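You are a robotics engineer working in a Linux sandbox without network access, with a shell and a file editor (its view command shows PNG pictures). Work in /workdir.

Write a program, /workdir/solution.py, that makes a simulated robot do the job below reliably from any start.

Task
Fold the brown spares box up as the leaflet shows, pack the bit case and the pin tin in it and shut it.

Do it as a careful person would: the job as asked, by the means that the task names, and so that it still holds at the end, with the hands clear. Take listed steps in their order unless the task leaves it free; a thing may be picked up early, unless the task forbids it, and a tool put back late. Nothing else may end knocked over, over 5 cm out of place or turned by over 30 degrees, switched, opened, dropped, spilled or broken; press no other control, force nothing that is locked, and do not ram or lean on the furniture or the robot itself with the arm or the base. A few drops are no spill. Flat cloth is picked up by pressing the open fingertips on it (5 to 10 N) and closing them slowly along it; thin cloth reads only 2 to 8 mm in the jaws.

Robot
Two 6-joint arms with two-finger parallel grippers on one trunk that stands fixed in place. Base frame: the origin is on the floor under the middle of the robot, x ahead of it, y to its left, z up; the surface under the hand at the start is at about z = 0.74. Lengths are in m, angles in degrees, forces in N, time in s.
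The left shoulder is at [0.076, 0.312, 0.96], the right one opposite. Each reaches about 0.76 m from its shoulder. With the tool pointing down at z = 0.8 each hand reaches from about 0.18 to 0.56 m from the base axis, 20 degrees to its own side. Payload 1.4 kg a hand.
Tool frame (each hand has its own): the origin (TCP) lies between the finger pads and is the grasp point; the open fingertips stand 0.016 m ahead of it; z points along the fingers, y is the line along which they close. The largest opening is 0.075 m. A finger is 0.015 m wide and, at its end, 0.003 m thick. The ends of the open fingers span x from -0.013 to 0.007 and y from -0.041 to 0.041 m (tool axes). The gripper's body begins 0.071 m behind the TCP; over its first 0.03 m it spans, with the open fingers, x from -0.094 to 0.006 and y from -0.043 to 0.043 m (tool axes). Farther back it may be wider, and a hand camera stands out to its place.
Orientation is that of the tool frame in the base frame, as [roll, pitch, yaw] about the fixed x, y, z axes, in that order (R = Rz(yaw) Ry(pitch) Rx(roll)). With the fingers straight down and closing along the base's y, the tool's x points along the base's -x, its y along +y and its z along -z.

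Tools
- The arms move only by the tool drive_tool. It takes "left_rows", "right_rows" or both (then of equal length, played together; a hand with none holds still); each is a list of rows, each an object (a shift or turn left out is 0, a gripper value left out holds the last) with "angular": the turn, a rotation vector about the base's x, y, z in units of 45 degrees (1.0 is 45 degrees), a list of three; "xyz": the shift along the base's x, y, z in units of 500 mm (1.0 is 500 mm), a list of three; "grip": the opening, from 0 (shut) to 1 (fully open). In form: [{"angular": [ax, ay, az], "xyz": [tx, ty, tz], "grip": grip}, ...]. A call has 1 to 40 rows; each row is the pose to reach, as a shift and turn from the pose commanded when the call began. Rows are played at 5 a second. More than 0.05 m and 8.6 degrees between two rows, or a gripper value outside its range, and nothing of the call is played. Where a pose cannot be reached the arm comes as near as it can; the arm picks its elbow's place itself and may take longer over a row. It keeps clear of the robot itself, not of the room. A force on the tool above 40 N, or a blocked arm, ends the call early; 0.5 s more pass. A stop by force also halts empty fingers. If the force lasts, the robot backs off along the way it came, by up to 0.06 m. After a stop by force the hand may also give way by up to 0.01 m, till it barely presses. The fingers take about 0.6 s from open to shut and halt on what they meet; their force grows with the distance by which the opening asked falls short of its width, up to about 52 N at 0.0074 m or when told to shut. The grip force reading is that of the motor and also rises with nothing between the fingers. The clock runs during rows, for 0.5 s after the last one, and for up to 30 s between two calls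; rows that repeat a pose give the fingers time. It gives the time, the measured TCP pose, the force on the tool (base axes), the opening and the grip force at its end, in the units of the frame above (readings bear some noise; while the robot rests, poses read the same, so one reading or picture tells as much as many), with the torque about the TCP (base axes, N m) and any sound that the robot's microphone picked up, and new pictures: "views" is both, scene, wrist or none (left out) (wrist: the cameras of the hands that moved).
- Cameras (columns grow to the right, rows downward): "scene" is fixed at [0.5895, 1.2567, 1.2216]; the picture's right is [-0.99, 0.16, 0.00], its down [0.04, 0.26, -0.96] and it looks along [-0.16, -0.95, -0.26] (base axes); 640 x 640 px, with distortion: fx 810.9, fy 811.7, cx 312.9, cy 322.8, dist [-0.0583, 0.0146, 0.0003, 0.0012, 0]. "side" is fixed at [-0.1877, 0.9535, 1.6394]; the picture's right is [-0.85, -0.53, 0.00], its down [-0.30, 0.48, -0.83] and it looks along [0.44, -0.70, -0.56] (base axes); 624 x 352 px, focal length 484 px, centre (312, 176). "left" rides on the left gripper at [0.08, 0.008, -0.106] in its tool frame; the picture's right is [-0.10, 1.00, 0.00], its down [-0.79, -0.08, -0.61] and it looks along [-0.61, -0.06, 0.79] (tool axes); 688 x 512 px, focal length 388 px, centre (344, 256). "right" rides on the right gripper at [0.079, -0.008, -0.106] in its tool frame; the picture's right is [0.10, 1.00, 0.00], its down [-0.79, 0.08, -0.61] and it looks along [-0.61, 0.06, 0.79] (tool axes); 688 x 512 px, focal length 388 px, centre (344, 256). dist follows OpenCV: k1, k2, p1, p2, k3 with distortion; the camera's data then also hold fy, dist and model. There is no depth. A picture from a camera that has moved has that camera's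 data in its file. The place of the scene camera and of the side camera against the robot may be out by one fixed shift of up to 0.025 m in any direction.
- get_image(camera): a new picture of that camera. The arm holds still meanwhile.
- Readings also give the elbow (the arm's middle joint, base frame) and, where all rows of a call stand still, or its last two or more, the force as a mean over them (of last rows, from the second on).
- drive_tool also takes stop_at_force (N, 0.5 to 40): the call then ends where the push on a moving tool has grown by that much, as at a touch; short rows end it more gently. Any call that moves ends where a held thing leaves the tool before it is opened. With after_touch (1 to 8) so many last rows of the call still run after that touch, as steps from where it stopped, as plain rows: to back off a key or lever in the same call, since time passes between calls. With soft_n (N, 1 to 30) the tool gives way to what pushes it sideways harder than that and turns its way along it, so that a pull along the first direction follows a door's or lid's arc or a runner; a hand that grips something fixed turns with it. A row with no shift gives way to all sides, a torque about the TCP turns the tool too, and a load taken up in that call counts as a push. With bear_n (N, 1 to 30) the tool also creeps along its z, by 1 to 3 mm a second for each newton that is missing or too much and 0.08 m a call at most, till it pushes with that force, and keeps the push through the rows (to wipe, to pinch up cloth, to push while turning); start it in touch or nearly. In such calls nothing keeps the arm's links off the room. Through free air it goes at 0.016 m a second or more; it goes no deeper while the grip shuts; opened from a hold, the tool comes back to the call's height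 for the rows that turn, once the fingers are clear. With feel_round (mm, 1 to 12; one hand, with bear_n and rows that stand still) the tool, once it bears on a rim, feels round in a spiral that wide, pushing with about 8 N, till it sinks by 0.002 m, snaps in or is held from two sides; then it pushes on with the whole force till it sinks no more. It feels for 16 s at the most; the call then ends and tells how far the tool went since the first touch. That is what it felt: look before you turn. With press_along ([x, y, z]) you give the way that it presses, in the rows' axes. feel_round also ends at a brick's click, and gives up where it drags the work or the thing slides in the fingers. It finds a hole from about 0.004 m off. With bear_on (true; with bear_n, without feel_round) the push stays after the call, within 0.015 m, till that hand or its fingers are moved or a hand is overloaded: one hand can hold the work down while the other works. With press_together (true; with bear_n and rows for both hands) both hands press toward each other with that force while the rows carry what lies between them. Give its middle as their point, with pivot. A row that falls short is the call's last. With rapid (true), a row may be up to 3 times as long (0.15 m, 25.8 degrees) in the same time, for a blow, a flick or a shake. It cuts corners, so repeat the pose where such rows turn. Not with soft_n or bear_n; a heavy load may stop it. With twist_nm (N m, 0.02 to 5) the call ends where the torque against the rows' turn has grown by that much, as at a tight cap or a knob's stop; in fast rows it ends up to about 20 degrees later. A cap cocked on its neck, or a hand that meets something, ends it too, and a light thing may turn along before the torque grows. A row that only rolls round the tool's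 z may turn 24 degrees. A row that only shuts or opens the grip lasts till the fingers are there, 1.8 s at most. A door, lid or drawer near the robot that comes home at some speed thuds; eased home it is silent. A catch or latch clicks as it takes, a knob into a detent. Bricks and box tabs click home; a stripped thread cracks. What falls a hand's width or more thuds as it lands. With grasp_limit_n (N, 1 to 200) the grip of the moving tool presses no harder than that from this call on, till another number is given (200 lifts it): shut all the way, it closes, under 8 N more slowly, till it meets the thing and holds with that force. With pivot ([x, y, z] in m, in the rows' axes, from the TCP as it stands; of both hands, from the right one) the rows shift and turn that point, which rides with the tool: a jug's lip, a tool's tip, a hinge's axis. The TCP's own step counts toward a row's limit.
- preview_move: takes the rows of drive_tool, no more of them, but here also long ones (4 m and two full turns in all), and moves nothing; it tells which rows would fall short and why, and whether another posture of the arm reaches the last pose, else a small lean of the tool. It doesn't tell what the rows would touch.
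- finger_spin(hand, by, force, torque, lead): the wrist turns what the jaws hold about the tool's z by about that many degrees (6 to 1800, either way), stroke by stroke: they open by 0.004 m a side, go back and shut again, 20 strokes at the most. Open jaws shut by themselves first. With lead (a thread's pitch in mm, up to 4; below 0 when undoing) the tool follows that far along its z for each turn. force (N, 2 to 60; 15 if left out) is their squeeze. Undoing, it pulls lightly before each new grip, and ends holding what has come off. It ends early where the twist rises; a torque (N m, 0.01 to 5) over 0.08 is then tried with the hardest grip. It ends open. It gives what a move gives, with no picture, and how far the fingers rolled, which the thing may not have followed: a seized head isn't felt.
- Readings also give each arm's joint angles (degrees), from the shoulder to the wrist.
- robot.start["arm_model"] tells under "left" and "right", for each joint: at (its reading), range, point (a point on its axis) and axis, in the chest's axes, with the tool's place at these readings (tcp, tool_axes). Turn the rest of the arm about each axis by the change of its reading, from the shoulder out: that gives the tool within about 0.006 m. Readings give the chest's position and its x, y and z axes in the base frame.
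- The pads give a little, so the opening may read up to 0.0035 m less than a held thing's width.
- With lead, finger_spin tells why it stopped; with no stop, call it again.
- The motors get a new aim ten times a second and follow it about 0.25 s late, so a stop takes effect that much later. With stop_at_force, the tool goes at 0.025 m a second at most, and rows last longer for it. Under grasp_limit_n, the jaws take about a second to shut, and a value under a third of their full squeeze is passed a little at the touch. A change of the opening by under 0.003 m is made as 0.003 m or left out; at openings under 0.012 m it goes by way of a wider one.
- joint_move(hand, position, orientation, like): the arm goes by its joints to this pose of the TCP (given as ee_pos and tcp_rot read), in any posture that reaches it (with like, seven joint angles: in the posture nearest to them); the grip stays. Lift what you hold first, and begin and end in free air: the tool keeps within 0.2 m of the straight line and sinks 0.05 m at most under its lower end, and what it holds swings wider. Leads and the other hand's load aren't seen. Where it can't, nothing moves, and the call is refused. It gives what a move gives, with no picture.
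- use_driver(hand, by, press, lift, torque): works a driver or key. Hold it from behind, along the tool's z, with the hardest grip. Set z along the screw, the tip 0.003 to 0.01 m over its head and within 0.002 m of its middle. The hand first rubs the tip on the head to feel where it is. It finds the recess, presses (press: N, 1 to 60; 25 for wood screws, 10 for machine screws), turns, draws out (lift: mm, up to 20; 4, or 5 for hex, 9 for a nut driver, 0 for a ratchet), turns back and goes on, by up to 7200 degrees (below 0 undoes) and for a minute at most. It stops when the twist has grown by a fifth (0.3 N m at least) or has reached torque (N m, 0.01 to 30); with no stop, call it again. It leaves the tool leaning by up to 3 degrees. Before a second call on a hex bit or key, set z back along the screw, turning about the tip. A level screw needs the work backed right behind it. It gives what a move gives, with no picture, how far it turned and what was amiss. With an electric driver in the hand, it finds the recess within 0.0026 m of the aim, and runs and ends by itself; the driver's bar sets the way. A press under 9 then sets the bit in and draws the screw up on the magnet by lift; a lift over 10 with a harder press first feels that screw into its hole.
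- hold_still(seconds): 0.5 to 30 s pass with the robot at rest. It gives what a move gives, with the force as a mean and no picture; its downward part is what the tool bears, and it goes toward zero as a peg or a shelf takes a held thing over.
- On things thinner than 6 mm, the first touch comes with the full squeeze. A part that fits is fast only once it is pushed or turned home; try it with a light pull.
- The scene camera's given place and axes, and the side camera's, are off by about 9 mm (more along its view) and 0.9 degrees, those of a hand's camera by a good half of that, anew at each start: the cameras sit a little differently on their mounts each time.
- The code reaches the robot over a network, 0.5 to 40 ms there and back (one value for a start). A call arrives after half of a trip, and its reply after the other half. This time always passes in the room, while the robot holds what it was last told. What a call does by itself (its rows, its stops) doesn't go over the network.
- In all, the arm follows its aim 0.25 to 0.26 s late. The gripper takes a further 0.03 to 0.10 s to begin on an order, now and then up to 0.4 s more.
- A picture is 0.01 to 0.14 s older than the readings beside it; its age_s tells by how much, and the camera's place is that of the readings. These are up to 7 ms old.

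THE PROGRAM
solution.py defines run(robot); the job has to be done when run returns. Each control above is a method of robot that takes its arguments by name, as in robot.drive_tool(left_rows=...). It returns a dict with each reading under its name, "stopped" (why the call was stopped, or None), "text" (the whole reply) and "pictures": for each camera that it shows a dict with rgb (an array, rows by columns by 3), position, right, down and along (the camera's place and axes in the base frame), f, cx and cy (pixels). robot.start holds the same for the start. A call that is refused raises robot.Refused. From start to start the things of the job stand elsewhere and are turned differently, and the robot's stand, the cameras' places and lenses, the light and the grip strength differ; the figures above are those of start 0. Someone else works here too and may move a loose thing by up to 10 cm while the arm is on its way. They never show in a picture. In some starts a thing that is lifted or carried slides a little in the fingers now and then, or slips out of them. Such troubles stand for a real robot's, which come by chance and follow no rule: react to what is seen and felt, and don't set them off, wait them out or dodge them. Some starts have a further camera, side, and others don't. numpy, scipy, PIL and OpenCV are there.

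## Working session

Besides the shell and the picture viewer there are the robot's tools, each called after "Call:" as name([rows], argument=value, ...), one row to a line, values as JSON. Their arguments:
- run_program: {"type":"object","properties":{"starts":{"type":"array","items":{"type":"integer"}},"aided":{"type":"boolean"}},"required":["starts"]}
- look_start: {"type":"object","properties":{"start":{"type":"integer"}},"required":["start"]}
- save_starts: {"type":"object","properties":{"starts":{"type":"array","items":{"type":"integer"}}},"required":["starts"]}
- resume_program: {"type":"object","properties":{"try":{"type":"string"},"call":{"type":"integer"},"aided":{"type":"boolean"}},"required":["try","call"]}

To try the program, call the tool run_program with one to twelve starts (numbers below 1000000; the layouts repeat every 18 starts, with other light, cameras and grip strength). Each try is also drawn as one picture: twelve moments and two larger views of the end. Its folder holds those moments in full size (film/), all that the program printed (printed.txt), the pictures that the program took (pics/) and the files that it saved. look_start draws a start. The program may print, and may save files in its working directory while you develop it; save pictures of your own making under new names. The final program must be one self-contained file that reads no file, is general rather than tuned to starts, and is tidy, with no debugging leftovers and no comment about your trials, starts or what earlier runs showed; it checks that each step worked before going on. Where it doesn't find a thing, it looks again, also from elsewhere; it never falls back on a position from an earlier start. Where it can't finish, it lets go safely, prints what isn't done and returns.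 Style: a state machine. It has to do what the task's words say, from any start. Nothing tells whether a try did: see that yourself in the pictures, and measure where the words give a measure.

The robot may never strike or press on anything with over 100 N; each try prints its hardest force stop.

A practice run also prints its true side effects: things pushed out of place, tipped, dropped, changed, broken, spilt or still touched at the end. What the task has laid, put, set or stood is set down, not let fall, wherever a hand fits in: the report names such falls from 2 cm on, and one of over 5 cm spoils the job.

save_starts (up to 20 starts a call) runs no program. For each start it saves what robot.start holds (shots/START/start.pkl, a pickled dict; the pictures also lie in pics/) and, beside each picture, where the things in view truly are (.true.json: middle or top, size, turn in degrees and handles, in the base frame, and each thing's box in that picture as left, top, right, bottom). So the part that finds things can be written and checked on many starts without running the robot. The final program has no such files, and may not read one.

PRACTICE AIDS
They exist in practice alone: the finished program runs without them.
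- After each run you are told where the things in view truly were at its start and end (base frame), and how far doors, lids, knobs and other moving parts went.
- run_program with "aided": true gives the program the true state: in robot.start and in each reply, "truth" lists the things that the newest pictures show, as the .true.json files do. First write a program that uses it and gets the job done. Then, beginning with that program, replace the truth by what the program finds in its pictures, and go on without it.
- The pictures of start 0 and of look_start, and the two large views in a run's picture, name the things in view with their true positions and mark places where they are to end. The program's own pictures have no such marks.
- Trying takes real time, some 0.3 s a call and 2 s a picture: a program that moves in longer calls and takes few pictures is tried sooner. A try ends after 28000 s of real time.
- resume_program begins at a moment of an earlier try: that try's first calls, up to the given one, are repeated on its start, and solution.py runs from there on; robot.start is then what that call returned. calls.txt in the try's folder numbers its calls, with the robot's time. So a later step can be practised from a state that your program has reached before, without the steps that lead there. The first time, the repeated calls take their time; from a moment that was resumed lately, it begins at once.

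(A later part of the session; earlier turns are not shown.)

Call:
run_program(starts=[120,133,119,121,122,123,124,125,126,127,128,129], aided=true)

```text
start 120: the simulator could not run this start; take another

start 133: the program ran to its end; ended at 688 s after 348 calls; force stops 0; side effects: none; picture: runs/112_start133/film.png
truly, at the start (base frame, m): brown spares box middle [0.336, 0.039, 0.741], turned -94.0 degrees; bit case middle [0.237, -0.151, 0.749], turned 40.0 degrees; brown spares box inside top [0.338, 0.039, 0.743], turned -94.0 degrees; pin tin middle [0.475, 0.345, 0.749], turned -90.0 degrees; brown spares box right front ear middle [0.243, -0.067, 0.741], turned to -0.0 degrees (shut 90.0, open 0.0); brown spares box right side middle [0.328, -0.074, 0.741], turned to 0.0 degrees (shut 90.0, open 0.0); brown spares box front wall middle [0.253, 0.046, 0.741], turned to -0.0 degrees (shut 90.0, open 0.0); brown spares box wall top middle [0.229, 0.048, 0.741], turned to -0.0 degrees (shut 90.0, open 0.0); brown spares box right back ear middle [0.41, -0.08, 0.741], turned to 0.0 degrees (shut 90.0, open 0.0); brown spares box inner wall middle [0.204, 0.05, 0.741], turned to 0.0 degrees (shut 90.0, open 0.0); brown spares box back wall middle [0.419, 0.033, 0.741], turned to -0.0 degrees (shut 90.0, open 0.0); brown spares box right lid wing middle [0.492, -0.076, 0.741], turned to 0.0 degrees (shut 90.0, open 0.0); brown spares box left front ear middle [0.26, 0.159, 0.741], turned to -0.0 degrees (shut 90.0, open 0.0); brown spares box left side middle [0.345, 0.152, 0.741], turned to 0.0 degrees (shut 90.0, open 0.0); brown spares box lid middle [0.497, 0.027, 0.741], turned to -0.0 degrees (shut 90.0, open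 0.0); brown spares box left back ear middle [0.428, 0.145, 0.741], turned to 0.0 degrees (shut 90.0, open 0.0)
truly, at the end (base frame, m): brown spares box middle [0.344, 0.115, 0.741], turned -82.0 degrees; bit case middle [0.237, -0.151, 0.749], turned 40.0 degrees; brown spares box inside top [0.346, 0.115, 0.743], turned -82.0 degrees; pin tin middle [0.345, 0.398, 0.749], turned -161.0 degrees; brown spares box left lid wing middle [0.426, 0.213, 0.832], turned to 96.1 degrees (shut 90.0, open 0.0); brown spares box left side middle [0.331, 0.205, 0.763], turned to 90.5 degrees (shut 90.0, open 0.0); brown spares box left front ear middle [0.277, 0.17, 0.763], turned to 89.6 degrees (shut 90.0, open 0.0); box leaflet middle [0.502, -0.354, 0.873], turned -89.0 degrees; brown spares box lid flap middle [0.472, 0.133, 0.896], turned to 0.1 degrees (shut 90.0, open 0.0); brown spares box wall top middle [0.286, 0.107, 0.785], turned to 77.5 degrees (shut 90.0, open 0.0); brown spares box left back ear middle [0.392, 0.189, 0.763], turned to 91.0 degrees (shut 90.0, open 0.0); brown spares box inner wall middle [0.29, 0.107, 0.765], turned to 101.3 degrees (shut 90.0, open 0.0); brown spares box front wall middle [0.283, 0.106, 0.763], turned to 89.5 degrees (shut 90.0, open 0.0); brown spares box lid middle [0.452, 0.13, 0.825], turned to 30.5 degrees (shut 90.0, open 0.0); brown spares box back wall middle [0.421, 0.126, 0.756], turned to 43.2 degrees (shut 90.0, open 0.0); brown spares box right lid wing middle [0.45, 0.043, 0.832], turned to 92.4 degrees (shut 90.0, open 0.0)
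truly, parts that move: brown spares box right front ear turns from 90 (shut) to 0 (open) degrees: -0 at the start, -2.7 to 157.8 on the way, 89.5 at the end; brown spares box right side turns from 90 (shut) to 0 (open) degrees: 0 at the start, 0 to 135.7 on the way, 88.5 at the end; brown spares box front wall turns from 90 (shut) to 0 (open) degrees: -0 at the start, -0 to 91.2 on the way, 89.5 at the end; brown spares box wall top turns from 90 (shut) to 0 (open) degrees: -0 at the start, -0 to 83.2 on the way, 77.5 at the end; brown spares box right back ear turns from 90 (shut) to 0 (open) degrees: 0 at the start, -2.7 to 166.7 on the way, 93.8 at the end; brown spares box inner wall turns from 90 (shut) to 0 (open) degrees: 0 at the start, 0 to 111.5 on the way, 101.3 at the end; brown spares box back wall turns from 90 (shut) to 0 (open) degrees: -0 at the start, -0.5 to 57.1 on the way, 43.2 at the end; brown spares box right lid wing turns from 90 (shut) to 0 (open) degrees: 0 at the start, 0 to 163.8 on the way, 92.4 at the end
calls 348 real 1086 troubles 8 Not done: fold the flap in; pack the bit case; pack the pin tin; shut the lid

start 119: the program ran to its end; ended at 458 s after 247 calls; force stops 1, the hardest at 40 N; side effects: none; picture: runs/112_start119/film.png
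truly, at the start (base frame, m): brown spares box middle [0.457, 0.059, 0.741], turned 163.0 degrees; bit case middle [0.609, -0.18, 0.749], turned 4.0 degrees; brown spares box inside top [0.456, 0.057, 0.743], turned 163.0 degrees; pin tin middle [0.635, 0.152, 0.749], turned 112.0 degrees; brown spares box right front ear middle [0.375, 0.174, 0.741], turned to -0.0 degrees (shut 90.0, open 0.0); brown spares box right side middle [0.349, 0.092, 0.741], turned to 0.0 degrees (shut 90.0, open 0.0); brown spares box wall top middle [0.489, 0.162, 0.741], turned to -0.0 degrees (shut 90.0, open 0.0); brown spares box front wall middle [0.482, 0.138, 0.741], turned to -0.0 degrees (shut 90.0, open 0.0); brown spares box inner wall middle [0.496, 0.185, 0.741], turned to 0.0 degrees (shut 90.0, open 0.0); brown spares box right back ear middle [0.325, 0.013, 0.741], turned to 0.0 degrees (shut 90.0, open 0.0); brown spares box back wall middle [0.432, -0.021, 0.741], turned to -0.0 degrees (shut 90.0, open 0.0); brown spares box right lid wing middle [0.31, -0.067, 0.741], turned to 0.0 degrees (shut 90.0, open 0.0); brown spares box left front ear middle [0.59, 0.106, 0.741], turned to -0.0 degrees (shut 90.0, open 0.0); brown spares box left side middle [0.565, 0.025, 0.741], turned to 0.0 degrees (shut 90.0, open 0.0); brown spares box lid middle [0.409, -0.095, 0.741], turned to -0.0 degrees (shut 90.0, open 0.0); box leaflet middle [0.626, -0.468, 0.873], turned -93.0 degrees
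truly, at the end (base frame, m): brown spares box middle [0.375, 0.094, 0.742], turned -90.0 degrees; bit case middle [0.609, -0.18, 0.749], turned 4.0 degrees; brown spares box inside top [0.376, 0.094, 0.743], turned -90.0 degrees; pin tin middle [0.343, 0.396, 0.749], turned 111.0 degrees; brown spares box left front ear middle [0.289, 0.19, 0.762], turned to -1.2 degrees (shut 90.0, open 0.0); brown spares box left side middle [0.374, 0.19, 0.763], turned to 77.6 degrees (shut 90.0, open 0.0); brown spares box inner wall middle [0.242, 0.093, 0.742], turned to 0.2 degrees (shut 90.0, open 0.0); brown spares box wall top middle [0.267, 0.093, 0.742], turned to 0.5 degrees (shut 90.0, open 0.0); brown spares box left back ear middle [0.457, 0.191, 0.762], turned to -1.2 degrees (shut 90.0, open 0.0); brown spares box front wall middle [0.292, 0.094, 0.742], turned to 0.2 degrees (shut 90.0, open 0.0); brown spares box right front ear middle [0.29, -0.019, 0.747], turned to 0.1 degrees (shut 90.0, open 0.0); brown spares box right side middle [0.375, -0.018, 0.747], turned to 14.9 degrees (shut 90.0, open 0.0); brown spares box back wall middle [0.458, 0.094, 0.742], turned to 0.0 degrees (shut 90.0, open 0.0)
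truly, parts that move: brown spares box right front ear turns from 90 (shut) to 0 (open) degrees: -0 at the start, -0 to 0.2 on the way, 0.1 at the end; brown spares box right side turns from 90 (shut) to 0 (open) degrees: 0 at the start, -0.1 to 15 on the way, 14.9 at the end; brown spares box wall top turns from 90 (shut) to 0 (open) degrees: -0 at the start, -0.2 to 0.9 on the way, 0.5 at the end; brown spares box front wall turns from 90 (shut) to 0 (open) degrees: -0 at the start, -0.1 to 0.2 on the way, 0.2 at the end; brown spares box inner wall turns from 90 (shut) to 0 (open) degrees: 0 at the start, 0 to 0.3 on the way, 0.2 at the end; brown spares box right back ear turns from 90 (shut) to 0 (open) degrees: 0 at the start, 0 to 0.5 on the way, 0.4 at the end; brown spares box back wall turns from 90 (shut) to 0 (open) degrees: -0 at the start, -0 to 0.3 on the way, 0 at the end; brown spares box right lid wing turns from 90 (shut) to 0 (open) degrees: 0 at the start, 0 to 0.6 on the way, 0.5 at the end
calls 247 real 650 troubles 6 Not done: fold the right side up; fold the left ears in; fold the right ears in; fold the front up; roll the front over until its tabs click; fold the back up; crease the lid; fold the left wing in; f

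start 121: the program ran to its end; ended at 728 s after 351 calls; force stops 0; side effects: none; picture: runs/112_start121/film.png
truly, at the start (base frame, m): brown spares box middle [0.371, 0.125, 0.741], turned -70.0 degrees; bit case middle [0.317, -0.242, 0.749], turned 148.0 degrees; brown spares box inside top [0.373, 0.125, 0.743], turned -70.0 degrees; pin tin middle [0.371, 0.335, 0.749], turned 25.0 degrees; brown spares box left side middle [0.332, 0.231, 0.741], turned to 0.0 degrees (shut 90.0, open 0.0); brown spares box right front ear middle [0.33, -0.011, 0.741], turned to -0.0 degrees (shut 90.0, open 0.0); brown spares box left front ear middle [0.252, 0.201, 0.741], turned to -0.0 degrees (shut 90.0, open 0.0); brown spares box left back ear middle [0.409, 0.259, 0.741], turned to 0.0 degrees (shut 90.0, open 0.0); brown spares box inner wall middle [0.247, 0.079, 0.741], turned to 0.0 degrees (shut 90.0, open 0.0); brown spares box wall top middle [0.27, 0.087, 0.741], turned to -0.0 degrees (shut 90.0, open 0.0); brown spares box front wall middle [0.293, 0.096, 0.741], turned to -0.0 degrees (shut 90.0, open 0.0); brown spares box right side middle [0.41, 0.019, 0.741], turned to 0.0 degrees (shut 90.0, open 0.0); brown spares box back wall middle [0.449, 0.154, 0.741], turned to -0.0 degrees (shut 90.0, open 0.0); brown spares box left lid wing middle [0.489, 0.278, 0.741], turned to 0.0 degrees (shut 90.0, open 0.0); brown spares box lid middle [0.522, 0.181, 0.741], turned to -0.0 degrees (shut 90.0, open 0.0); brown spares box right back ear middle [0.488, 0.047, 0.741], turned to 0.0 degrees (shut 90.0, open 0.0)
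truly, at the end (base frame, m): brown spares box middle [0.34, 0.106, 0.741], turned -84.0 degrees; bit case middle [0.345, 0.07, 0.752], turned -174.0 degrees; brown spares box inside top [0.342, 0.106, 0.743], turned -84.0 degrees; pin tin middle [0.336, 0.144, 0.752], turned 6.0 degrees; brown spares box left side middle [0.331, 0.197, 0.763], turned to 90.1 degrees (shut 90.0, open 0.0); brown spares box left lid wing middle [0.336, 0.192, 0.766], turned to 92.3 degrees (shut 90.0, open 0.0); brown spares box left front ear middle [0.275, 0.164, 0.763], turned to 89.6 degrees (shut 90.0, open 0.0); brown spares box wall top middle [0.282, 0.1, 0.785], turned to 78.6 degrees (shut 90.0, open 0.0); brown spares box left back ear middle [0.391, 0.179, 0.763], turned to 89.4 degrees (shut 90.0, open 0.0); brown spares box lid middle [0.347, 0.107, 0.782], turned to 95.1 degrees (shut 90.0, open 0.0); brown spares box inner wall middle [0.285, 0.101, 0.765], turned to 100.3 degrees (shut 90.0, open 0.0); brown spares box front wall middle [0.278, 0.1, 0.763], turned to 89.4 degrees (shut 90.0, open 0.0); brown spares box lid flap middle [0.29, 0.101, 0.763], turned to 84.5 degrees (shut 90.0, open 0.0); box leaflet middle [0.543, -0.431, 0.873], turned -92.0 degrees; brown spares box back wall middle [0.402, 0.112, 0.763], turned to 87.3 degrees (shut 90.0, open 0.0); brown spares box right front ear middle [0.288, 0.036, 0.763], turned to 89.5 degrees (shut 90.0, open 0.0)
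truly, parts that move: brown spares box left side turns from 90 (shut) to 0 (open) degrees: 0 at the start, 0 to 135.8 on the way, 90.1 at the end; brown spares box right front ear turns from 90 (shut) to 0 (open) degrees: -0 at the start, -4.4 to 158 on the way, 89.5 at the end; brown spares box left front ear turns from 90 (shut) to 0 (open) degrees: -0 at the start, -2.8 to 150 on the way, 89.6 at the end; brown spares box left back ear turns from 90 (shut) to 0 (open) degrees: 0 at the start, -2.8 to 163.9 on the way, 89.4 at the end; brown spares box inner wall turns from 90 (shut) to 0 (open) degrees: 0 at the start, 0 to 110 on the way, 100.3 at the end; brown spares box wall top turns from 90 (shut) to 0 (open) degrees: -0 at the start, -0 to 87.6 on the way, 78.6 at the end; brown spares box front wall turns from 90 (shut) to 0 (open) degrees: -0 at the start, -0 to 91.3 on the way, 89.4 at the end; brown spares box right side turns from 90 (shut) to 0 (open) degrees: 0 at the start, -0.1 to 136.5 on the way, 89.5 at the end
calls 351 real 1197 troubles 0 The box is folded, packed and shut.

start 122: the program ran to its end; ended at 756 s after 364 calls; force stops 0; side effects: none; picture: runs/112_start122/film.png
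truly, at the start (base frame, m): brown spares box middle [0.382, 0.069, 0.741], turned -96.0 degrees; bit case middle [0.466, -0.169, 0.749], turned -170.0 degrees; brown spares box inside top [0.384, 0.069, 0.743], turned -96.0 degrees; pin tin middle [0.502, 0.244, 0.749], turned 4.0 degrees; brown spares box right front ear middle [0.285, -0.034, 0.741], turned to -0.0 degrees (shut 90.0, open 0.0); brown spares box left side middle [0.395, 0.181, 0.741], turned to 0.0 degrees (shut 90.0, open 0.0); brown spares box left front ear middle [0.31, 0.191, 0.741], turned to -0.0 degrees (shut 90.0, open 0.0); brown spares box right side middle [0.369, -0.044, 0.741], turned to 0.0 degrees (shut 90.0, open 0.0); brown spares box front wall middle [0.299, 0.078, 0.741], turned to -0.0 degrees (shut 90.0, open 0.0); brown spares box left back ear middle [0.477, 0.172, 0.741], turned to 0.0 degrees (shut 90.0, open 0.0); brown spares box wall top middle [0.275, 0.081, 0.741], turned to -0.0 degrees (shut 90.0, open 0.0); brown spares box inner wall middle [0.25, 0.084, 0.741], turned to 0.0 degrees (shut 90.0, open 0.0); brown spares box back wall middle [0.465, 0.06, 0.741], turned to -0.0 degrees (shut 90.0, open 0.0); brown spares box right back ear middle [0.452, -0.053, 0.741], turned to 0.0 degrees (shut 90.0, open 0.0); brown spares box left lid wing middle [0.557, 0.153, 0.741], turned to 0.0 degrees (shut 90.0, open 0.0); brown spares box lid middle [0.542, 0.051, 0.741], turned to -0.0 degrees (shut 90.0, open 0.0)
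truly, at the end (base frame, m): brown spares box middle [0.341, 0.102, 0.741], turned -84.0 degrees; bit case middle [0.35, 0.066, 0.752], turned -174.0 degrees; brown spares box inside top [0.342, 0.102, 0.743], turned -84.0 degrees; pin tin middle [0.337, 0.138, 0.752], turned 5.0 degrees; brown spares box left side middle [0.331, 0.193, 0.763], turned to 89.4 degrees (shut 90.0, open 0.0); brown spares box left lid wing middle [0.336, 0.188, 0.767], turned to 93.4 degrees (shut 90.0, open 0.0); brown spares box left front ear middle [0.276, 0.16, 0.763], turned to 89.6 degrees (shut 90.0, open 0.0); box leaflet middle [0.461, -0.44, 0.873], turned -85.0 degrees; brown spares box wall top middle [0.282, 0.096, 0.785], turned to 76.4 degrees (shut 90.0, open 0.0); brown spares box left back ear middle [0.392, 0.175, 0.763], turned to 89.4 degrees (shut 90.0, open 0.0); brown spares box lid middle [0.347, 0.103, 0.782], turned to 94.3 degrees (shut 90.0, open 0.0); brown spares box inner wall middle [0.286, 0.096, 0.765], turned to 102.3 degrees (shut 90.0, open 0.0); brown spares box front wall middle [0.279, 0.095, 0.763], turned to 89.5 degrees (shut 90.0, open 0.0); brown spares box lid flap middle [0.29, 0.097, 0.763], turned to 85.4 degrees (shut 90.0, open 0.0); brown spares box back wall middle [0.403, 0.108, 0.763], turned to 87.7 degrees (shut 90.0, open 0.0); brown spares box right front ear middle [0.289, 0.032, 0.763], turned to 89.6 degrees (shut 90.0, open 0.0)
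truly, parts that move: brown spares box right front ear turns from 90 (shut) to 0 (open) degrees: -0 at the start, -5.6 to 157.4 on the way, 89.6 at the end; brown spares box left side turns from 90 (shut) to 0 (open) degrees: 0 at the start, -0.1 to 136 on the way, 89.4 at the end; brown spares box left front ear turns from 90 (shut) to 0 (open) degrees: -0 at the start, -3.2 to 150.7 on the way, 89.6 at the end; brown spares box right side turns from 90 (shut) to 0 (open) degrees: 0 at the start, -0.1 to 137.1 on the way, 89.5 at the end; brown spares box front wall turns from 90 (shut) to 0 (open) degrees: -0 at the start, -0 to 91.4 on the way, 89.5 at the end; brown spares box left back ear turns from 90 (shut) to 0 (open) degrees: 0 at the start, -3.2 to 161.5 on the way, 89.4 at the end; brown spares box wall top turns from 90 (shut) to 0 (open) degrees: -0 at the start, -0 to 80.9 on the way, 76.4 at the end; brown spares box inner wall turns from 90 (shut) to 0 (open) degrees: 0 at the start, 0 to 110.6 on the way, 102.3 at the end
calls 364 real 1176 troubles 0 The box is folded, packed and shut.

start 123: the program ran to its end; ended at 771 s after 377 calls; force stops 0; side effects: none; picture: runs/112_start123/film.png
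truly, at the start (base frame, m): brown spares box middle [0.307, 0.058, 0.741], turned -107.0 degrees; bit case middle [0.552, -0.122, 0.749], turned -91.0 degrees; brown spares box inside top [0.308, 0.058, 0.743], turned -107.0 degrees; pin tin middle [0.388, 0.241, 0.749], turned 177.0 degrees; brown spares box left side middle [0.339, 0.167, 0.741], turned to 0.0 degrees (shut 90.0, open 0.0); box leaflet middle [0.431, -0.417, 0.873], turned -104.0 degrees; brown spares box left back ear middle [0.418, 0.143, 0.741], turned to 0.0 degrees (shut 90.0, open 0.0); brown spares box left front ear middle [0.257, 0.191, 0.741], turned to -0.0 degrees (shut 90.0, open 0.0); brown spares box back wall middle [0.387, 0.034, 0.741], turned to -0.0 degrees (shut 90.0, open 0.0); brown spares box front wall middle [0.227, 0.082, 0.741], turned to -0.0 degrees (shut 90.0, open 0.0); brown spares box left lid wing middle [0.493, 0.11, 0.741], turned to 0.0 degrees (shut 90.0, open 0.0); brown spares box wall top middle [0.203, 0.089, 0.741], turned to -0.0 degrees (shut 90.0, open 0.0); brown spares box inner wall middle [0.18, 0.096, 0.741], turned to 0.0 degrees (shut 90.0, open 0.0); brown spares box lid middle [0.461, 0.012, 0.741], turned to -0.0 degrees (shut 90.0, open 0.0); brown spares box right side middle [0.274, -0.05, 0.741], turned to 0.0 degrees (shut 90.0, open 0.0); brown spares box right back ear middle [0.353, -0.074, 0.741], turned to 0.0 degrees (shut 90.0, open 0.0)
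truly, at the end (base frame, m): brown spares box middle [0.344, 0.103, 0.741], turned -83.0 degrees; bit case middle [0.347, 0.068, 0.752], turned 8.0 degrees; brown spares box inside top [0.346, 0.104, 0.743], turned -83.0 degrees; pin tin middle [0.339, 0.14, 0.752], turned -173.0 degrees; box leaflet middle [0.431, -0.419, 0.873], turned -104.0 degrees; brown spares box left side middle [0.334, 0.195, 0.763], turned to 89.4 degrees (shut 90.0, open 0.0); brown spares box left lid wing middle [0.338, 0.19, 0.767], turned to 92.4 degrees (shut 90.0, open 0.0); brown spares box left front ear middle [0.279, 0.161, 0.763], turned to 89.5 degrees (shut 90.0, open 0.0); brown spares box wall top middle [0.286, 0.097, 0.785], turned to 77.7 degrees (shut 90.0, open 0.0); brown spares box left back ear middle [0.394, 0.177, 0.763], turned to 89.4 degrees (shut 90.0, open 0.0); brown spares box lid middle [0.35, 0.104, 0.782], turned to 93.3 degrees (shut 90.0, open 0.0); brown spares box inner wall middle [0.29, 0.097, 0.765], turned to 101.1 degrees (shut 90.0, open 0.0); brown spares box front wall middle [0.283, 0.096, 0.763], turned to 89.5 degrees (shut 90.0, open 0.0); brown spares box lid flap middle [0.294, 0.097, 0.763], turned to 86.6 degrees (shut 90.0, open 0.0); brown spares box back wall middle [0.406, 0.111, 0.763], turned to 88.7 degrees (shut 90.0, open 0.0); brown spares box right lid wing middle [0.358, 0.018, 0.767], turned to 90.3 degrees (shut 90.0, open 0.0)
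truly, parts that move: brown spares box left side turns from 90 (shut) to 0 (open) degrees: 0 at the start, -0.1 to 135.4 on the way, 89.4 at the end; brown spares box left back ear turns from 90 (shut) to 0 (open) degrees: 0 at the start, -2.1 to 162.5 on the way, 89.4 at the end; brown spares box left front ear turns from 90 (shut) to 0 (open) degrees: -0 at the start, -2.2 to 151.5 on the way, 89.5 at the end; brown spares box back wall turns from 90 (shut) to 0 (open) degrees: -0 at the start, -0.6 to 90.6 on the way, 88.7 at the end; brown spares box front wall turns from 90 (shut) to 0 (open) degrees: -0 at the start, -0 to 91.1 on the way, 89.5 at the end; brown spares box left lid wing turns from 90 (shut) to 0 (open) degrees: 0 at the start, -1 to 165.6 on the way, 92.4 at the end; brown spares box wall top turns from 90 (shut) to 0 (open) degrees: -0 at the start, -0 to 89.8 on the way, 77.7 at the end; brown spares box inner wall turns from 90 (shut) to 0 (open) degrees: 0 at the start, 0 to 109.8 on the way, 101.1 at the end
calls 377 real 1260 troubles 0 The box is folded, packed and shut.

start 124: the program ran to its end; ended at 801 s after 388 calls; force stops 0; side effects: none; picture: runs/112_start124/film.png
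truly, at the start (base frame, m): brown spares box middle [0.354, -0.075, 0.741], turned -67.0 degrees; bit case middle [0.644, -0.127, 0.749], turned -88.0 degrees; brown spares box inside top [0.356, -0.075, 0.743], turned -67.0 degrees; pin tin middle [0.542, 0.185, 0.749], turned -17.0 degrees; brown spares box front wall middle [0.278, -0.108, 0.741], turned to -0.0 degrees (shut 90.0, open 0.0); brown spares box wall top middle [0.255, -0.117, 0.741], turned to -0.0 degrees (shut 90.0, open 0.0); brown spares box inner wall middle [0.232, -0.127, 0.741], turned to 0.0 degrees (shut 90.0, open 0.0); brown spares box right front ear middle [0.319, -0.213, 0.741], turned to -0.0 degrees (shut 90.0, open 0.0); brown spares box right side middle [0.398, -0.18, 0.741], turned to 0.0 degrees (shut 90.0, open 0.0); brown spares box left front ear middle [0.232, -0.004, 0.741], turned to -0.0 degrees (shut 90.0, open 0.0); brown spares box back wall middle [0.431, -0.043, 0.741], turned to -0.0 degrees (shut 90.0, open 0.0); brown spares box left side middle [0.311, 0.029, 0.741], turned to 0.0 degrees (shut 90.0, open 0.0); brown spares box right back ear middle [0.474, -0.148, 0.741], turned to 0.0 degrees (shut 90.0, open 0.0); brown spares box left back ear middle [0.387, 0.061, 0.741], turned to 0.0 degrees (shut 90.0, open 0.0); brown spares box lid middle [0.503, -0.013, 0.741], turned to -0.0 degrees (shut 90.0, open 0.0); brown spares box right lid wing middle [0.545, -0.107, 0.741], turned to 0.0 degrees (shut 90.0, open 0.0)
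truly, at the end (base frame, m): brown spares box middle [0.333, 0.103, 0.741], turned -84.0 degrees; bit case middle [0.336, 0.064, 0.752], turned -173.0 degrees; brown spares box inside top [0.335, 0.103, 0.743], turned -84.0 degrees; pin tin middle [0.33, 0.142, 0.752], turned 6.0 degrees; brown spares box left lid wing middle [0.328, 0.189, 0.767], turned to 90.9 degrees (shut 90.0, open 0.0); brown spares box left side middle [0.323, 0.193, 0.763], turned to 91.3 degrees (shut 90.0, open 0.0); brown spares box left front ear middle [0.268, 0.16, 0.762], turned to 89.6 degrees (shut 90.0, open 0.0); brown spares box wall top middle [0.275, 0.096, 0.785], turned to 76.5 degrees (shut 90.0, open 0.0); brown spares box left back ear middle [0.384, 0.175, 0.762], turned to 89.4 degrees (shut 90.0, open 0.0); brown spares box lid middle [0.34, 0.103, 0.783], turned to 94.2 degrees (shut 90.0, open 0.0); brown spares box inner wall middle [0.279, 0.097, 0.765], turned to 102.3 degrees (shut 90.0, open 0.0); brown spares box lid flap middle [0.283, 0.097, 0.765], turned to 85.4 degrees (shut 90.0, open 0.0); brown spares box front wall middle [0.272, 0.096, 0.763], turned to 89.5 degrees (shut 90.0, open 0.0); brown spares box back wall middle [0.395, 0.11, 0.763], turned to 87.2 degrees (shut 90.0, open 0.0); brown spares box right front ear middle [0.282, 0.032, 0.763], turned to 89.6 degrees (shut 90.0, open 0.0); box leaflet middle [0.561, -0.465, 0.873], turned -92.0 degrees
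truly, parts that move: brown spares box front wall turns from 90 (shut) to 0 (open) degrees: -0 at the start, -0 to 91.3 on the way, 89.5 at the end; brown spares box wall top turns from 90 (shut) to 0 (open) degrees: -0 at the start, -0 to 80.5 on the way, 76.5 at the end; brown spares box inner wall turns from 90 (shut) to 0 (open) degrees: 0 at the start, 0 to 110.4 on the way, 102.3 at the end; brown spares box right front ear turns from 90 (shut) to 0 (open) degrees: -0 at the start, -4.8 to 154.8 on the way, 89.6 at the end; brown spares box right side turns from 90 (shut) to 0 (open) degrees: 0 at the start, -0.1 to 136.7 on the way, 89.4 at the end; brown spares box left front ear turns from 90 (shut) to 0 (open) degrees: -0 at the start, -2.1 to 151 on the way, 89.6 at the end; brown spares box back wall turns from 90 (shut) to 0 (open) degrees: -0 at the start, -0.6 to 89.3 on the way, 87.2 at the end; brown spares box left side turns from 90 (shut) to 0 (open) degrees: 0 at the start, -0.1 to 135.4 on the way, 91.3 at the end
calls 388 real 1240 troubles 1 The box is folded, packed and shut.

start 125: the program ran to its end; ended at 880 s after 447 calls; force stops 0; side effects: none; picture: runs/112_start125/film.png
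truly, at the start (base frame, m): brown spares box middle [0.468, 0.057, 0.741], turned -62.0 degrees; bit case middle [0.561, -0.224, 0.749], turned 20.0 degrees; brown spares box inside top [0.47, 0.058, 0.743], turned -62.0 degrees; pin tin middle [0.419, 0.22, 0.749], turned 113.0 degrees; brown spares box left front ear middle [0.339, 0.116, 0.741], turned to -0.0 degrees (shut 90.0, open 0.0); brown spares box left side middle [0.414, 0.157, 0.741], turned to 0.0 degrees (shut 90.0, open 0.0); brown spares box wall top middle [0.373, 0.006, 0.741], turned to -0.0 degrees (shut 90.0, open 0.0); brown spares box front wall middle [0.395, 0.018, 0.741], turned to -0.0 degrees (shut 90.0, open 0.0); brown spares box inner wall middle [0.351, -0.005, 0.741], turned to 0.0 degrees (shut 90.0, open 0.0); brown spares box left back ear middle [0.487, 0.196, 0.741], turned to 0.0 degrees (shut 90.0, open 0.0); brown spares box back wall middle [0.541, 0.097, 0.741], turned to -0.0 degrees (shut 90.0, open 0.0); box leaflet middle [0.624, -0.506, 0.873], turned -92.0 degrees; brown spares box left lid wing middle [0.564, 0.226, 0.741], turned to 0.0 degrees (shut 90.0, open 0.0); brown spares box right front ear middle [0.447, -0.082, 0.741], turned to -0.0 degrees (shut 90.0, open 0.0); brown spares box right side middle [0.522, -0.042, 0.741], turned to 0.0 degrees (shut 90.0, open 0.0); brown spares box lid middle [0.61, 0.134, 0.741], turned to -0.0 degrees (shut 90.0, open 0.0)
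truly, at the end (base frame, m): brown spares box middle [0.339, 0.1, 0.741], turned -83.0 degrees; bit case middle [0.345, 0.066, 0.752], turned 7.0 degrees; pin tin middle [0.333, 0.14, 0.752], turned -173.0 degrees; brown spares box left lid wing middle [0.333, 0.187, 0.767], turned to 91.4 degrees (shut 90.0, open 0.0); brown spares box left side middle [0.328, 0.191, 0.763], turned to 89.4 degrees (shut 90.0, open 0.0); brown spares box left front ear middle [0.273, 0.157, 0.763], turned to 89.6 degrees (shut 90.0, open 0.0); brown spares box wall top middle [0.281, 0.093, 0.785], turned to 76.4 degrees (shut 90.0, open 0.0); brown spares box left back ear middle [0.389, 0.174, 0.763], turned to 89.4 degrees (shut 90.0, open 0.0); brown spares box lid middle [0.346, 0.101, 0.783], turned to 94.4 degrees (shut 90.0, open 0.0); brown spares box inner wall middle [0.284, 0.093, 0.765], turned to 102.4 degrees (shut 90.0, open 0.0); brown spares box lid flap middle [0.289, 0.094, 0.764], turned to 85.2 degrees (shut 90.0, open 0.0); brown spares box front wall middle [0.277, 0.093, 0.763], turned to 89.5 degrees (shut 90.0, open 0.0); brown spares box back wall middle [0.401, 0.107, 0.763], turned to 87.2 degrees (shut 90.0, open 0.0); brown spares box right lid wing middle [0.354, 0.014, 0.767], turned to 90.4 degrees (shut 90.0, open 0.0); brown spares box right back ear middle [0.405, 0.04, 0.763], turned to 89.7 degrees (shut 90.0, open 0.0); brown spares box right side middle [0.35, 0.009, 0.763], turned to 89.4 degrees (shut 90.0, open 0.0)
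truly, parts that move: brown spares box left front ear turns from 90 (shut) to 0 (open) degrees: -0 at the start, -4.7 to 154.7 on the way, 89.6 at the end; brown spares box left side turns from 90 (shut) to 0 (open) degrees: 0 at the start, -0.1 to 136.7 on the way, 89.4 at the end; brown spares box wall top turns from 90 (shut) to 0 (open) degrees: -0 at the start, -0 to 81.2 on the way, 76.4 at the end; brown spares box front wall turns from 90 (shut) to 0 (open) degrees: -0 at the start, -0 to 91.5 on the way, 89.5 at the end; brown spares box inner wall turns from 90 (shut) to 0 (open) degrees: 0 at the start, 0 to 111.4 on the way, 102.4 at the end; brown spares box left back ear turns from 90 (shut) to 0 (open) degrees: 0 at the start, -4.7 to 159.8 on the way, 89.4 at the end; brown spares box back wall turns from 90 (shut) to 0 (open) degrees: -0 at the start, -0.5 to 90.6 on the way, 87.2 at the end; brown spares box left lid wing turns from 90 (shut) to 0 (open) degrees: 0 at the start, -0.4 to 165.8 on the way, 91.4 at the end
calls 447 real 1332 troubles 2 The box is folded, packed and shut.

start 126: the program ran to its end; ended at 777 s after 378 calls; force stops 0; side effects: none; picture: runs/112_start126/film.png
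truly, at the start (base frame, m): brown spares box middle [0.333, 0.03, 0.741], turned -121.0 degrees; bit case middle [0.669, -0.234, 0.749], turned -85.0 degrees; brown spares box inside top [0.334, 0.029, 0.743], turned -121.0 degrees; pin tin middle [0.52, 0.149, 0.749], turned 22.0 degrees; brown spares box right back ear middle [0.347, -0.109, 0.741], turned to 0.0 degrees (shut 90.0, open 0.0); brown spares box right side middle [0.275, -0.067, 0.741], turned to 0.0 degrees (shut 90.0, open 0.0); brown spares box right lid wing middle [0.422, -0.142, 0.741], turned to 0.0 degrees (shut 90.0, open 0.0); brown spares box right front ear middle [0.202, -0.023, 0.741], turned to -0.0 degrees (shut 90.0, open 0.0); brown spares box back wall middle [0.405, -0.012, 0.741], turned to -0.0 degrees (shut 90.0, open 0.0); brown spares box lid middle [0.472, -0.052, 0.741], turned to -0.0 degrees (shut 90.0, open 0.0); brown spares box front wall middle [0.261, 0.073, 0.741], turned to -0.0 degrees (shut 90.0, open 0.0); brown spares box lid flap middle [0.535, -0.089, 0.741], turned to 0.0 degrees (shut 90.0, open 0.0); brown spares box wall top middle [0.24, 0.085, 0.741], turned to -0.0 degrees (shut 90.0, open 0.0); brown spares box inner wall middle [0.219, 0.098, 0.741], turned to 0.0 degrees (shut 90.0, open 0.0); brown spares box left back ear middle [0.462, 0.085, 0.741], turned to 0.0 degrees (shut 90.0, open 0.0); brown spares box left lid wing middle [0.526, 0.035, 0.741], turned to 0.0 degrees (shut 90.0, open 0.0)
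truly, at the end (base frame, m): brown spares box middle [0.343, 0.104, 0.741], turned -83.0 degrees; bit case middle [0.349, 0.068, 0.752], turned -173.0 degrees; brown spares box inside top [0.345, 0.104, 0.743], turned -83.0 degrees; brown spares box left lid wing middle [0.338, 0.19, 0.767], turned to 92.2 degrees (shut 90.0, open 0.0); brown spares box left side middle [0.333, 0.195, 0.763], turned to 89.6 degrees (shut 90.0, open 0.0); brown spares box wall top middle [0.285, 0.097, 0.785], turned to 77.4 degrees (shut 90.0, open 0.0); brown spares box left back ear middle [0.394, 0.178, 0.763], turned to 89.3 degrees (shut 90.0, open 0.0); brown spares box lid middle [0.35, 0.105, 0.783], turned to 94.3 degrees (shut 90.0, open 0.0); brown spares box inner wall middle [0.289, 0.098, 0.765], turned to 101.4 degrees (shut 90.0, open 0.0); brown spares box lid flap middle [0.293, 0.098, 0.764], turned to 85.3 degrees (shut 90.0, open 0.0); brown spares box front wall middle [0.282, 0.097, 0.763], turned to 89.5 degrees (shut 90.0, open 0.0); brown spares box back wall middle [0.405, 0.111, 0.763], turned to 87.2 degrees (shut 90.0, open 0.0); brown spares box right front ear middle [0.293, 0.033, 0.763], turned to 89.5 degrees (shut 90.0, open 0.0); brown spares box right lid wing middle [0.358, 0.018, 0.767], turned to 87.7 degrees (shut 90.0, open 0.0); brown spares box right back ear middle [0.409, 0.044, 0.763], turned to 89.6 degrees (shut 90.0, open 0.0); brown spares box right side middle [0.354, 0.013, 0.763], turned to 89.4 degrees (shut 90.0, open 0.0)
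truly, parts that move: brown spares box right back ear turns from 90 (shut) to 0 (open) degrees: 0 at the start, -4.5 to 163.2 on the way, 89.6 at the end; brown spares box right side turns from 90 (shut) to 0 (open) degrees: 0 at the start, -0.1 to 136.6 on the way, 89.4 at the end; brown spares box right lid wing turns from 90 (shut) to 0 (open) degrees: 0 at the start, 0 to 154.8 on the way, 87.7 at the end; brown spares box right front ear turns from 90 (shut) to 0 (open) degrees: -0 at the start, -4.5 to 155.2 on the way, 89.5 at the end; brown spares box back wall turns from 90 (shut) to 0 (open) degrees: -0 at the start, -0.8 to 89.6 on the way, 87.2 at the end; brown spares box lid turns from 90 (shut) to 0 (open) degrees: -0 at the start, -0.1 to 94.3 on the way, 94.3 at the end; brown spares box front wall turns from 90 (shut) to 0 (open) degrees: -0 at the start, -0 to 91.4 on the way, 89.5 at the end; brown spares box lid flap turns from 90 (shut) to 0 (open) degrees: 0 at the start, -6.3 to 107.3 on the way, 85.3 at the end
calls 378 real 1256 troubles 0 The box is folded, packed and shut.

start 127: the program ran to its end; ended at 767 s after 374 calls; force stops 0; side effects: none; picture: runs/112_start127/film.png
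truly, at the start (base frame, m): brown spares box middle [0.407, -0.049, 0.741], turned -94.0 degrees; bit case middle [0.448, -0.266, 0.749], turned -175.0 degrees; brown spares box inside top [0.409, -0.049, 0.743], turned -94.0 degrees; pin tin middle [0.47, 0.129, 0.749], turned 23.0 degrees; brown spares box right front ear middle [0.315, -0.157, 0.741], turned to -0.0 degrees (shut 90.0, open 0.0); brown spares box right side middle [0.4, -0.162, 0.741], turned to 0.0 degrees (shut 90.0, open 0.0); brown spares box right back ear middle [0.482, -0.167, 0.741], turned to 0.0 degrees (shut 90.0, open 0.0); brown spares box front wall middle [0.324, -0.044, 0.741], turned to -0.0 degrees (shut 90.0, open 0.0); brown spares box wall top middle [0.299, -0.042, 0.741], turned to -0.0 degrees (shut 90.0, open 0.0); brown spares box inner wall middle [0.275, -0.041, 0.741], turned to 0.0 degrees (shut 90.0, open 0.0); brown spares box right lid wing middle [0.564, -0.162, 0.741], turned to 0.0 degrees (shut 90.0, open 0.0); brown spares box back wall middle [0.49, -0.055, 0.741], turned to -0.0 degrees (shut 90.0, open 0.0); brown spares box lid middle [0.568, -0.06, 0.741], turned to -0.0 degrees (shut 90.0, open 0.0); box leaflet middle [0.533, -0.546, 0.873], turned -94.0 degrees; brown spares box left front ear middle [0.329, 0.069, 0.741], turned to -0.0 degrees (shut 90.0, open 0.0); brown spares box left side middle [0.414, 0.064, 0.741], turned to 0.0 degrees (shut 90.0, open 0.0)
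truly, at the end (base frame, m): brown spares box middle [0.322, 0.107, 0.741], turned -84.0 degrees; bit case middle [0.327, 0.07, 0.752], turned -173.0 degrees; brown spares box inside top [0.323, 0.107, 0.743], turned -84.0 degrees; pin tin middle [0.318, 0.143, 0.752], turned 6.0 degrees; brown spares box left lid wing middle [0.317, 0.193, 0.768], turned to 93.4 degrees (shut 90.0, open 0.0); brown spares box left side middle [0.311, 0.198, 0.763], turned to 89.2 degrees (shut 90.0, open 0.0); brown spares box left front ear middle [0.256, 0.165, 0.763], turned to 89.5 degrees (shut 90.0, open 0.0); brown spares box wall top middle [0.263, 0.1, 0.785], turned to 78.3 degrees (shut 90.0, open 0.0); brown spares box left back ear middle [0.372, 0.18, 0.763], turned to 89.5 degrees (shut 90.0, open 0.0); brown spares box lid middle [0.329, 0.108, 0.784], turned to 93.4 degrees (shut 90.0, open 0.0); brown spares box lid flap middle [0.272, 0.101, 0.766], turned to 86.1 degrees (shut 90.0, open 0.0); brown spares box inner wall middle [0.267, 0.101, 0.765], turned to 100.5 degrees (shut 90.0, open 0.0); brown spares box front wall middle [0.26, 0.1, 0.763], turned to 89.4 degrees (shut 90.0, open 0.0); brown spares box back wall middle [0.384, 0.114, 0.763], turned to 87.1 degrees (shut 90.0, open 0.0); brown spares box right front ear middle [0.271, 0.036, 0.763], turned to 89.5 degrees (shut 90.0, open 0.0); brown spares box right lid wing middle [0.336, 0.022, 0.768], turned to 92.3 degrees (shut 90.0, open 0.0)
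truly, parts that move: brown spares box right front ear turns from 90 (shut) to 0 (open) degrees: -0 at the start, -3.3 to 155.7 on the way, 89.5 at the end; brown spares box right side turns from 90 (shut) to 0 (open) degrees: 0 at the start, -0.1 to 136 on the way, 89.2 at the end; brown spares box right back ear turns from 90 (shut) to 0 (open) degrees: 0 at the start, -3.3 to 166.3 on the way, 89.6 at the end; brown spares box front wall turns from 90 (shut) to 0 (open) degrees: -0 at the start, -0 to 91 on the way, 89.4 at the end; brown spares box wall top turns from 90 (shut) to 0 (open) degrees: -0 at the start, -0 to 87.8 on the way, 78.3 at the end; brown spares box inner wall turns from 90 (shut) to 0 (open) degrees: 0 at the start, 0 to 109.2 on the way, 100.5 at the end; brown spares box right lid wing turns from 90 (shut) to 0 (open) degrees: 0 at the start, 0 to 167.8 on the way, 92.3 at the end; brown spares box back wall turns from 90 (shut) to 0 (open) degrees: -0 at the start, -0.6 to 90.6 on the way, 87.1 at the end
calls 374 real 1217 troubles 1 The box is folded, packed and shut.

start 128: the program ran to its end; ended at 732 s after 355 calls; force stops 0; side effects: none; picture: runs/112_start128/film.png
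truly, at the start (base frame, m): brown spares box middle [0.296, -0.055, 0.741], turned -71.0 degrees; bit case middle [0.367, -0.245, 0.749], turned 76.0 degrees; brown spares box inside top [0.298, -0.054, 0.743], turned -71.0 degrees; pin tin middle [0.408, 0.18, 0.749], turned 64.0 degrees; brown spares box left back ear middle [0.337, 0.079, 0.741], turned to 0.0 degrees (shut 90.0, open 0.0); brown spares box left side middle [0.259, 0.052, 0.741], turned to 0.0 degrees (shut 90.0, open 0.0); brown spares box left lid wing middle [0.418, 0.096, 0.741], turned to 0.0 degrees (shut 90.0, open 0.0); brown spares box back wall middle [0.375, -0.028, 0.741], turned to -0.0 degrees (shut 90.0, open 0.0); brown spares box right side middle [0.333, -0.162, 0.741], turned to 0.0 degrees (shut 90.0, open 0.0); brown spares box right front ear middle [0.252, -0.189, 0.741], turned to -0.0 degrees (shut 90.0, open 0.0); brown spares box lid middle [0.449, -0.002, 0.741], turned to -0.0 degrees (shut 90.0, open 0.0); brown spares box left front ear middle [0.179, 0.024, 0.741], turned to -0.0 degrees (shut 90.0, open 0.0); brown spares box front wall middle [0.217, -0.082, 0.741], turned to -0.0 degrees (shut 90.0, open 0.0); brown spares box right back ear middle [0.411, -0.134, 0.741], turned to 0.0 degrees (shut 90.0, open 0.0); brown spares box wall top middle [0.194, -0.09, 0.741], turned to -0.0 degrees (shut 90.0, open 0.0); brown spares box inner wall middle [0.171, -0.098, 0.741], turned to 0.0 degrees (shut 90.0, open 0.0)
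truly, at the end (base frame, m): brown spares box middle [0.337, 0.098, 0.741], turned -83.0 degrees; bit case middle [0.341, 0.064, 0.752], turned 7.0 degrees; brown spares box inside top [0.339, 0.099, 0.743], turned -83.0 degrees; pin tin middle [0.332, 0.135, 0.752], turned 4.0 degrees; brown spares box left lid wing middle [0.332, 0.184, 0.767], turned to 95.1 degrees (shut 90.0, open 0.0); brown spares box left side middle [0.327, 0.189, 0.763], turned to 90.8 degrees (shut 90.0, open 0.0); brown spares box left front ear middle [0.272, 0.155, 0.763], turned to 89.6 degrees (shut 90.0, open 0.0); brown spares box wall top middle [0.279, 0.092, 0.785], turned to 79.2 degrees (shut 90.0, open 0.0); brown spares box left back ear middle [0.388, 0.172, 0.763], turned to 89.4 degrees (shut 90.0, open 0.0); brown spares box lid middle [0.344, 0.099, 0.783], turned to 94.3 degrees (shut 90.0, open 0.0); brown spares box inner wall middle [0.283, 0.092, 0.765], turned to 99.7 degrees (shut 90.0, open 0.0); brown spares box lid flap middle [0.287, 0.093, 0.764], turned to 85.3 degrees (shut 90.0, open 0.0); brown spares box front wall middle [0.276, 0.091, 0.763], turned to 89.4 degrees (shut 90.0, open 0.0); brown spares box back wall middle [0.399, 0.106, 0.763], turned to 87.2 degrees (shut 90.0, open 0.0); box leaflet middle [0.535, -0.55, 0.873], turned -90.0 degrees; brown spares box right lid wing middle [0.352, 0.014, 0.767], turned to 93.4 degrees (shut 90.0, open 0.0)
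truly, parts that move: brown spares box left back ear turns from 90 (shut) to 0 (open) degrees: 0 at the start, -3.9 to 160.8 on the way, 89.4 at the end; brown spares box left side turns from 90 (shut) to 0 (open) degrees: 0 at the start, 0 to 136.3 on the way, 90.8 at the end; brown spares box left lid wing turns from 90 (shut) to 0 (open) degrees: 0 at the start, -1 to 169.6 on the way, 95.1 at the end; brown spares box back wall turns from 90 (shut) to 0 (open) degrees: -0 at the start, -0.7 to 87.2 on the way, 87.2 at the end; brown spares box right side turns from 90 (shut) to 0 (open) degrees: 0 at the start, 0 to 136.6 on the way, 89.4 at the end; brown spares box right front ear turns from 90 (shut) to 0 (open) degrees: -0 at the start, -4.6 to 153.6 on the way, 89.5 at the end; brown spares box lid turns from 90 (shut) to 0 (open) degrees: -0 at the start, -0.2 to 94.3 on the way, 94.3 at the end; brown spares box left front ear turns from 90 (shut) to 0 (open) degrees: -0 at the start, -3.9 to 150.9 on the way, 89.6 at the end
calls 355 real 1223 troubles 0 The box is folded, packed and shut.

start 129: the program ran to its end; ended at 729 s after 352 calls; force stops 0; side effects: none; picture: runs/112_start129/film.png
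truly, at the start (base frame, m): brown spares box middle [0.297, 0.082, 0.741], turned -94.0 degrees; bit case middle [0.298, -0.153, 0.749], turned -121.0 degrees; brown spares box inside top [0.299, 0.082, 0.743], turned -94.0 degrees; pin tin middle [0.485, 0.367, 0.749], turned 105.0 degrees; brown spares box right side middle [0.289, -0.031, 0.741], turned to 0.0 degrees (shut 90.0, open 0.0); brown spares box right front ear middle [0.204, -0.025, 0.741], turned to -0.0 degrees (shut 90.0, open 0.0); brown spares box right back ear middle [0.371, -0.037, 0.741], turned to 0.0 degrees (shut 90.0, open 0.0); brown spares box front wall middle [0.214, 0.088, 0.741], turned to -0.0 degrees (shut 90.0, open 0.0); brown spares box left side middle [0.305, 0.195, 0.741], turned to 0.0 degrees (shut 90.0, open 0.0); brown spares box wall top middle [0.189, 0.09, 0.741], turned to -0.0 degrees (shut 90.0, open 0.0); brown spares box left back ear middle [0.388, 0.189, 0.741], turned to 0.0 degrees (shut 90.0, open 0.0); brown spares box back wall middle [0.38, 0.076, 0.741], turned to -0.0 degrees (shut 90.0, open 0.0); brown spares box inner wall middle [0.165, 0.092, 0.741], turned to 0.0 degrees (shut 90.0, open 0.0); brown spares box left front ear middle [0.22, 0.201, 0.741], turned to -0.0 degrees (shut 90.0, open 0.0); brown spares box right lid wing middle [0.453, -0.032, 0.741], turned to 0.0 degrees (shut 90.0, open 0.0); brown spares box left lid wing middle [0.468, 0.173, 0.741], turned to 0.0 degrees (shut 90.0, open 0.0)
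truly, at the end (base frame, m): brown spares box middle [0.333, 0.102, 0.741], turned -84.0 degrees; bit case middle [0.337, 0.067, 0.752], turned -174.0 degrees; brown spares box inside top [0.335, 0.102, 0.743], turned -84.0 degrees; brown spares box left lid wing middle [0.329, 0.188, 0.767], turned to 92.1 degrees (shut 90.0, open 0.0); brown spares box left side middle [0.324, 0.193, 0.763], turned to 90.8 degrees (shut 90.0, open 0.0); brown spares box left front ear middle [0.269, 0.16, 0.763], turned to 89.6 degrees (shut 90.0, open 0.0); brown spares box wall top middle [0.275, 0.096, 0.785], turned to 77.5 degrees (shut 90.0, open 0.0); brown spares box left back ear middle [0.385, 0.174, 0.763], turned to 89.4 degrees (shut 90.0, open 0.0); brown spares box lid middle [0.34, 0.103, 0.783], turned to 94.5 degrees (shut 90.0, open 0.0); brown spares box inner wall middle [0.279, 0.097, 0.765], turned to 101.3 degrees (shut 90.0, open 0.0); brown spares box front wall middle [0.272, 0.096, 0.763], turned to 89.5 degrees (shut 90.0, open 0.0); brown spares box lid flap middle [0.283, 0.097, 0.764], turned to 85.0 degrees (shut 90.0, open 0.0); box leaflet middle [0.53, -0.413, 0.873], turned -95.0 degrees; brown spares box back wall middle [0.395, 0.108, 0.763], turned to 87.2 degrees (shut 90.0, open 0.0); brown spares box right lid wing middle [0.347, 0.016, 0.767], turned to 89.1 degrees (shut 90.0, open 0.0); brown spares box right back ear middle [0.398, 0.041, 0.763], turned to 89.3 degrees (shut 90.0, open 0.0)
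truly, parts that move: brown spares box right side turns from 90 (shut) to 0 (open) degrees: 0 at the start, 0 to 137.4 on the way, 89.5 at the end; brown spares box right front ear turns from 90 (shut) to 0 (open) degrees: -0 at the start, -6.3 to 156 on the way, 89.6 at the end; brown spares box right back ear turns from 90 (shut) to 0 (open) degrees: 0 at the start, -6.3 to 158.8 on the way, 89.3 at the end; brown spares box front wall turns from 90 (shut) to 0 (open) degrees: -0 at the start, -0 to 91.4 on the way, 89.5 at the end; brown spares box left side turns from 90 (shut) to 0 (open) degrees: 0 at the start, 0 to 136.8 on the way, 90.8 at the end; brown spares box wall top turns from 90 (shut) to 0 (open) degrees: -0 at the start, -0 to 82.4 on the way, 77.5 at the end; brown spares box left back ear turns from 90 (shut) to 0 (open) degrees: 0 at the start, -4.9 to 160 on the way, 89.4 at the end; brown spares box back wall turns from 90 (shut) to 0 (open) degrees: -0 at the start, -0.6 to 90.6 on the way, 87.2 at the end
calls 352 real 1148 troubles 0 The box is folded, packed and shut.
```

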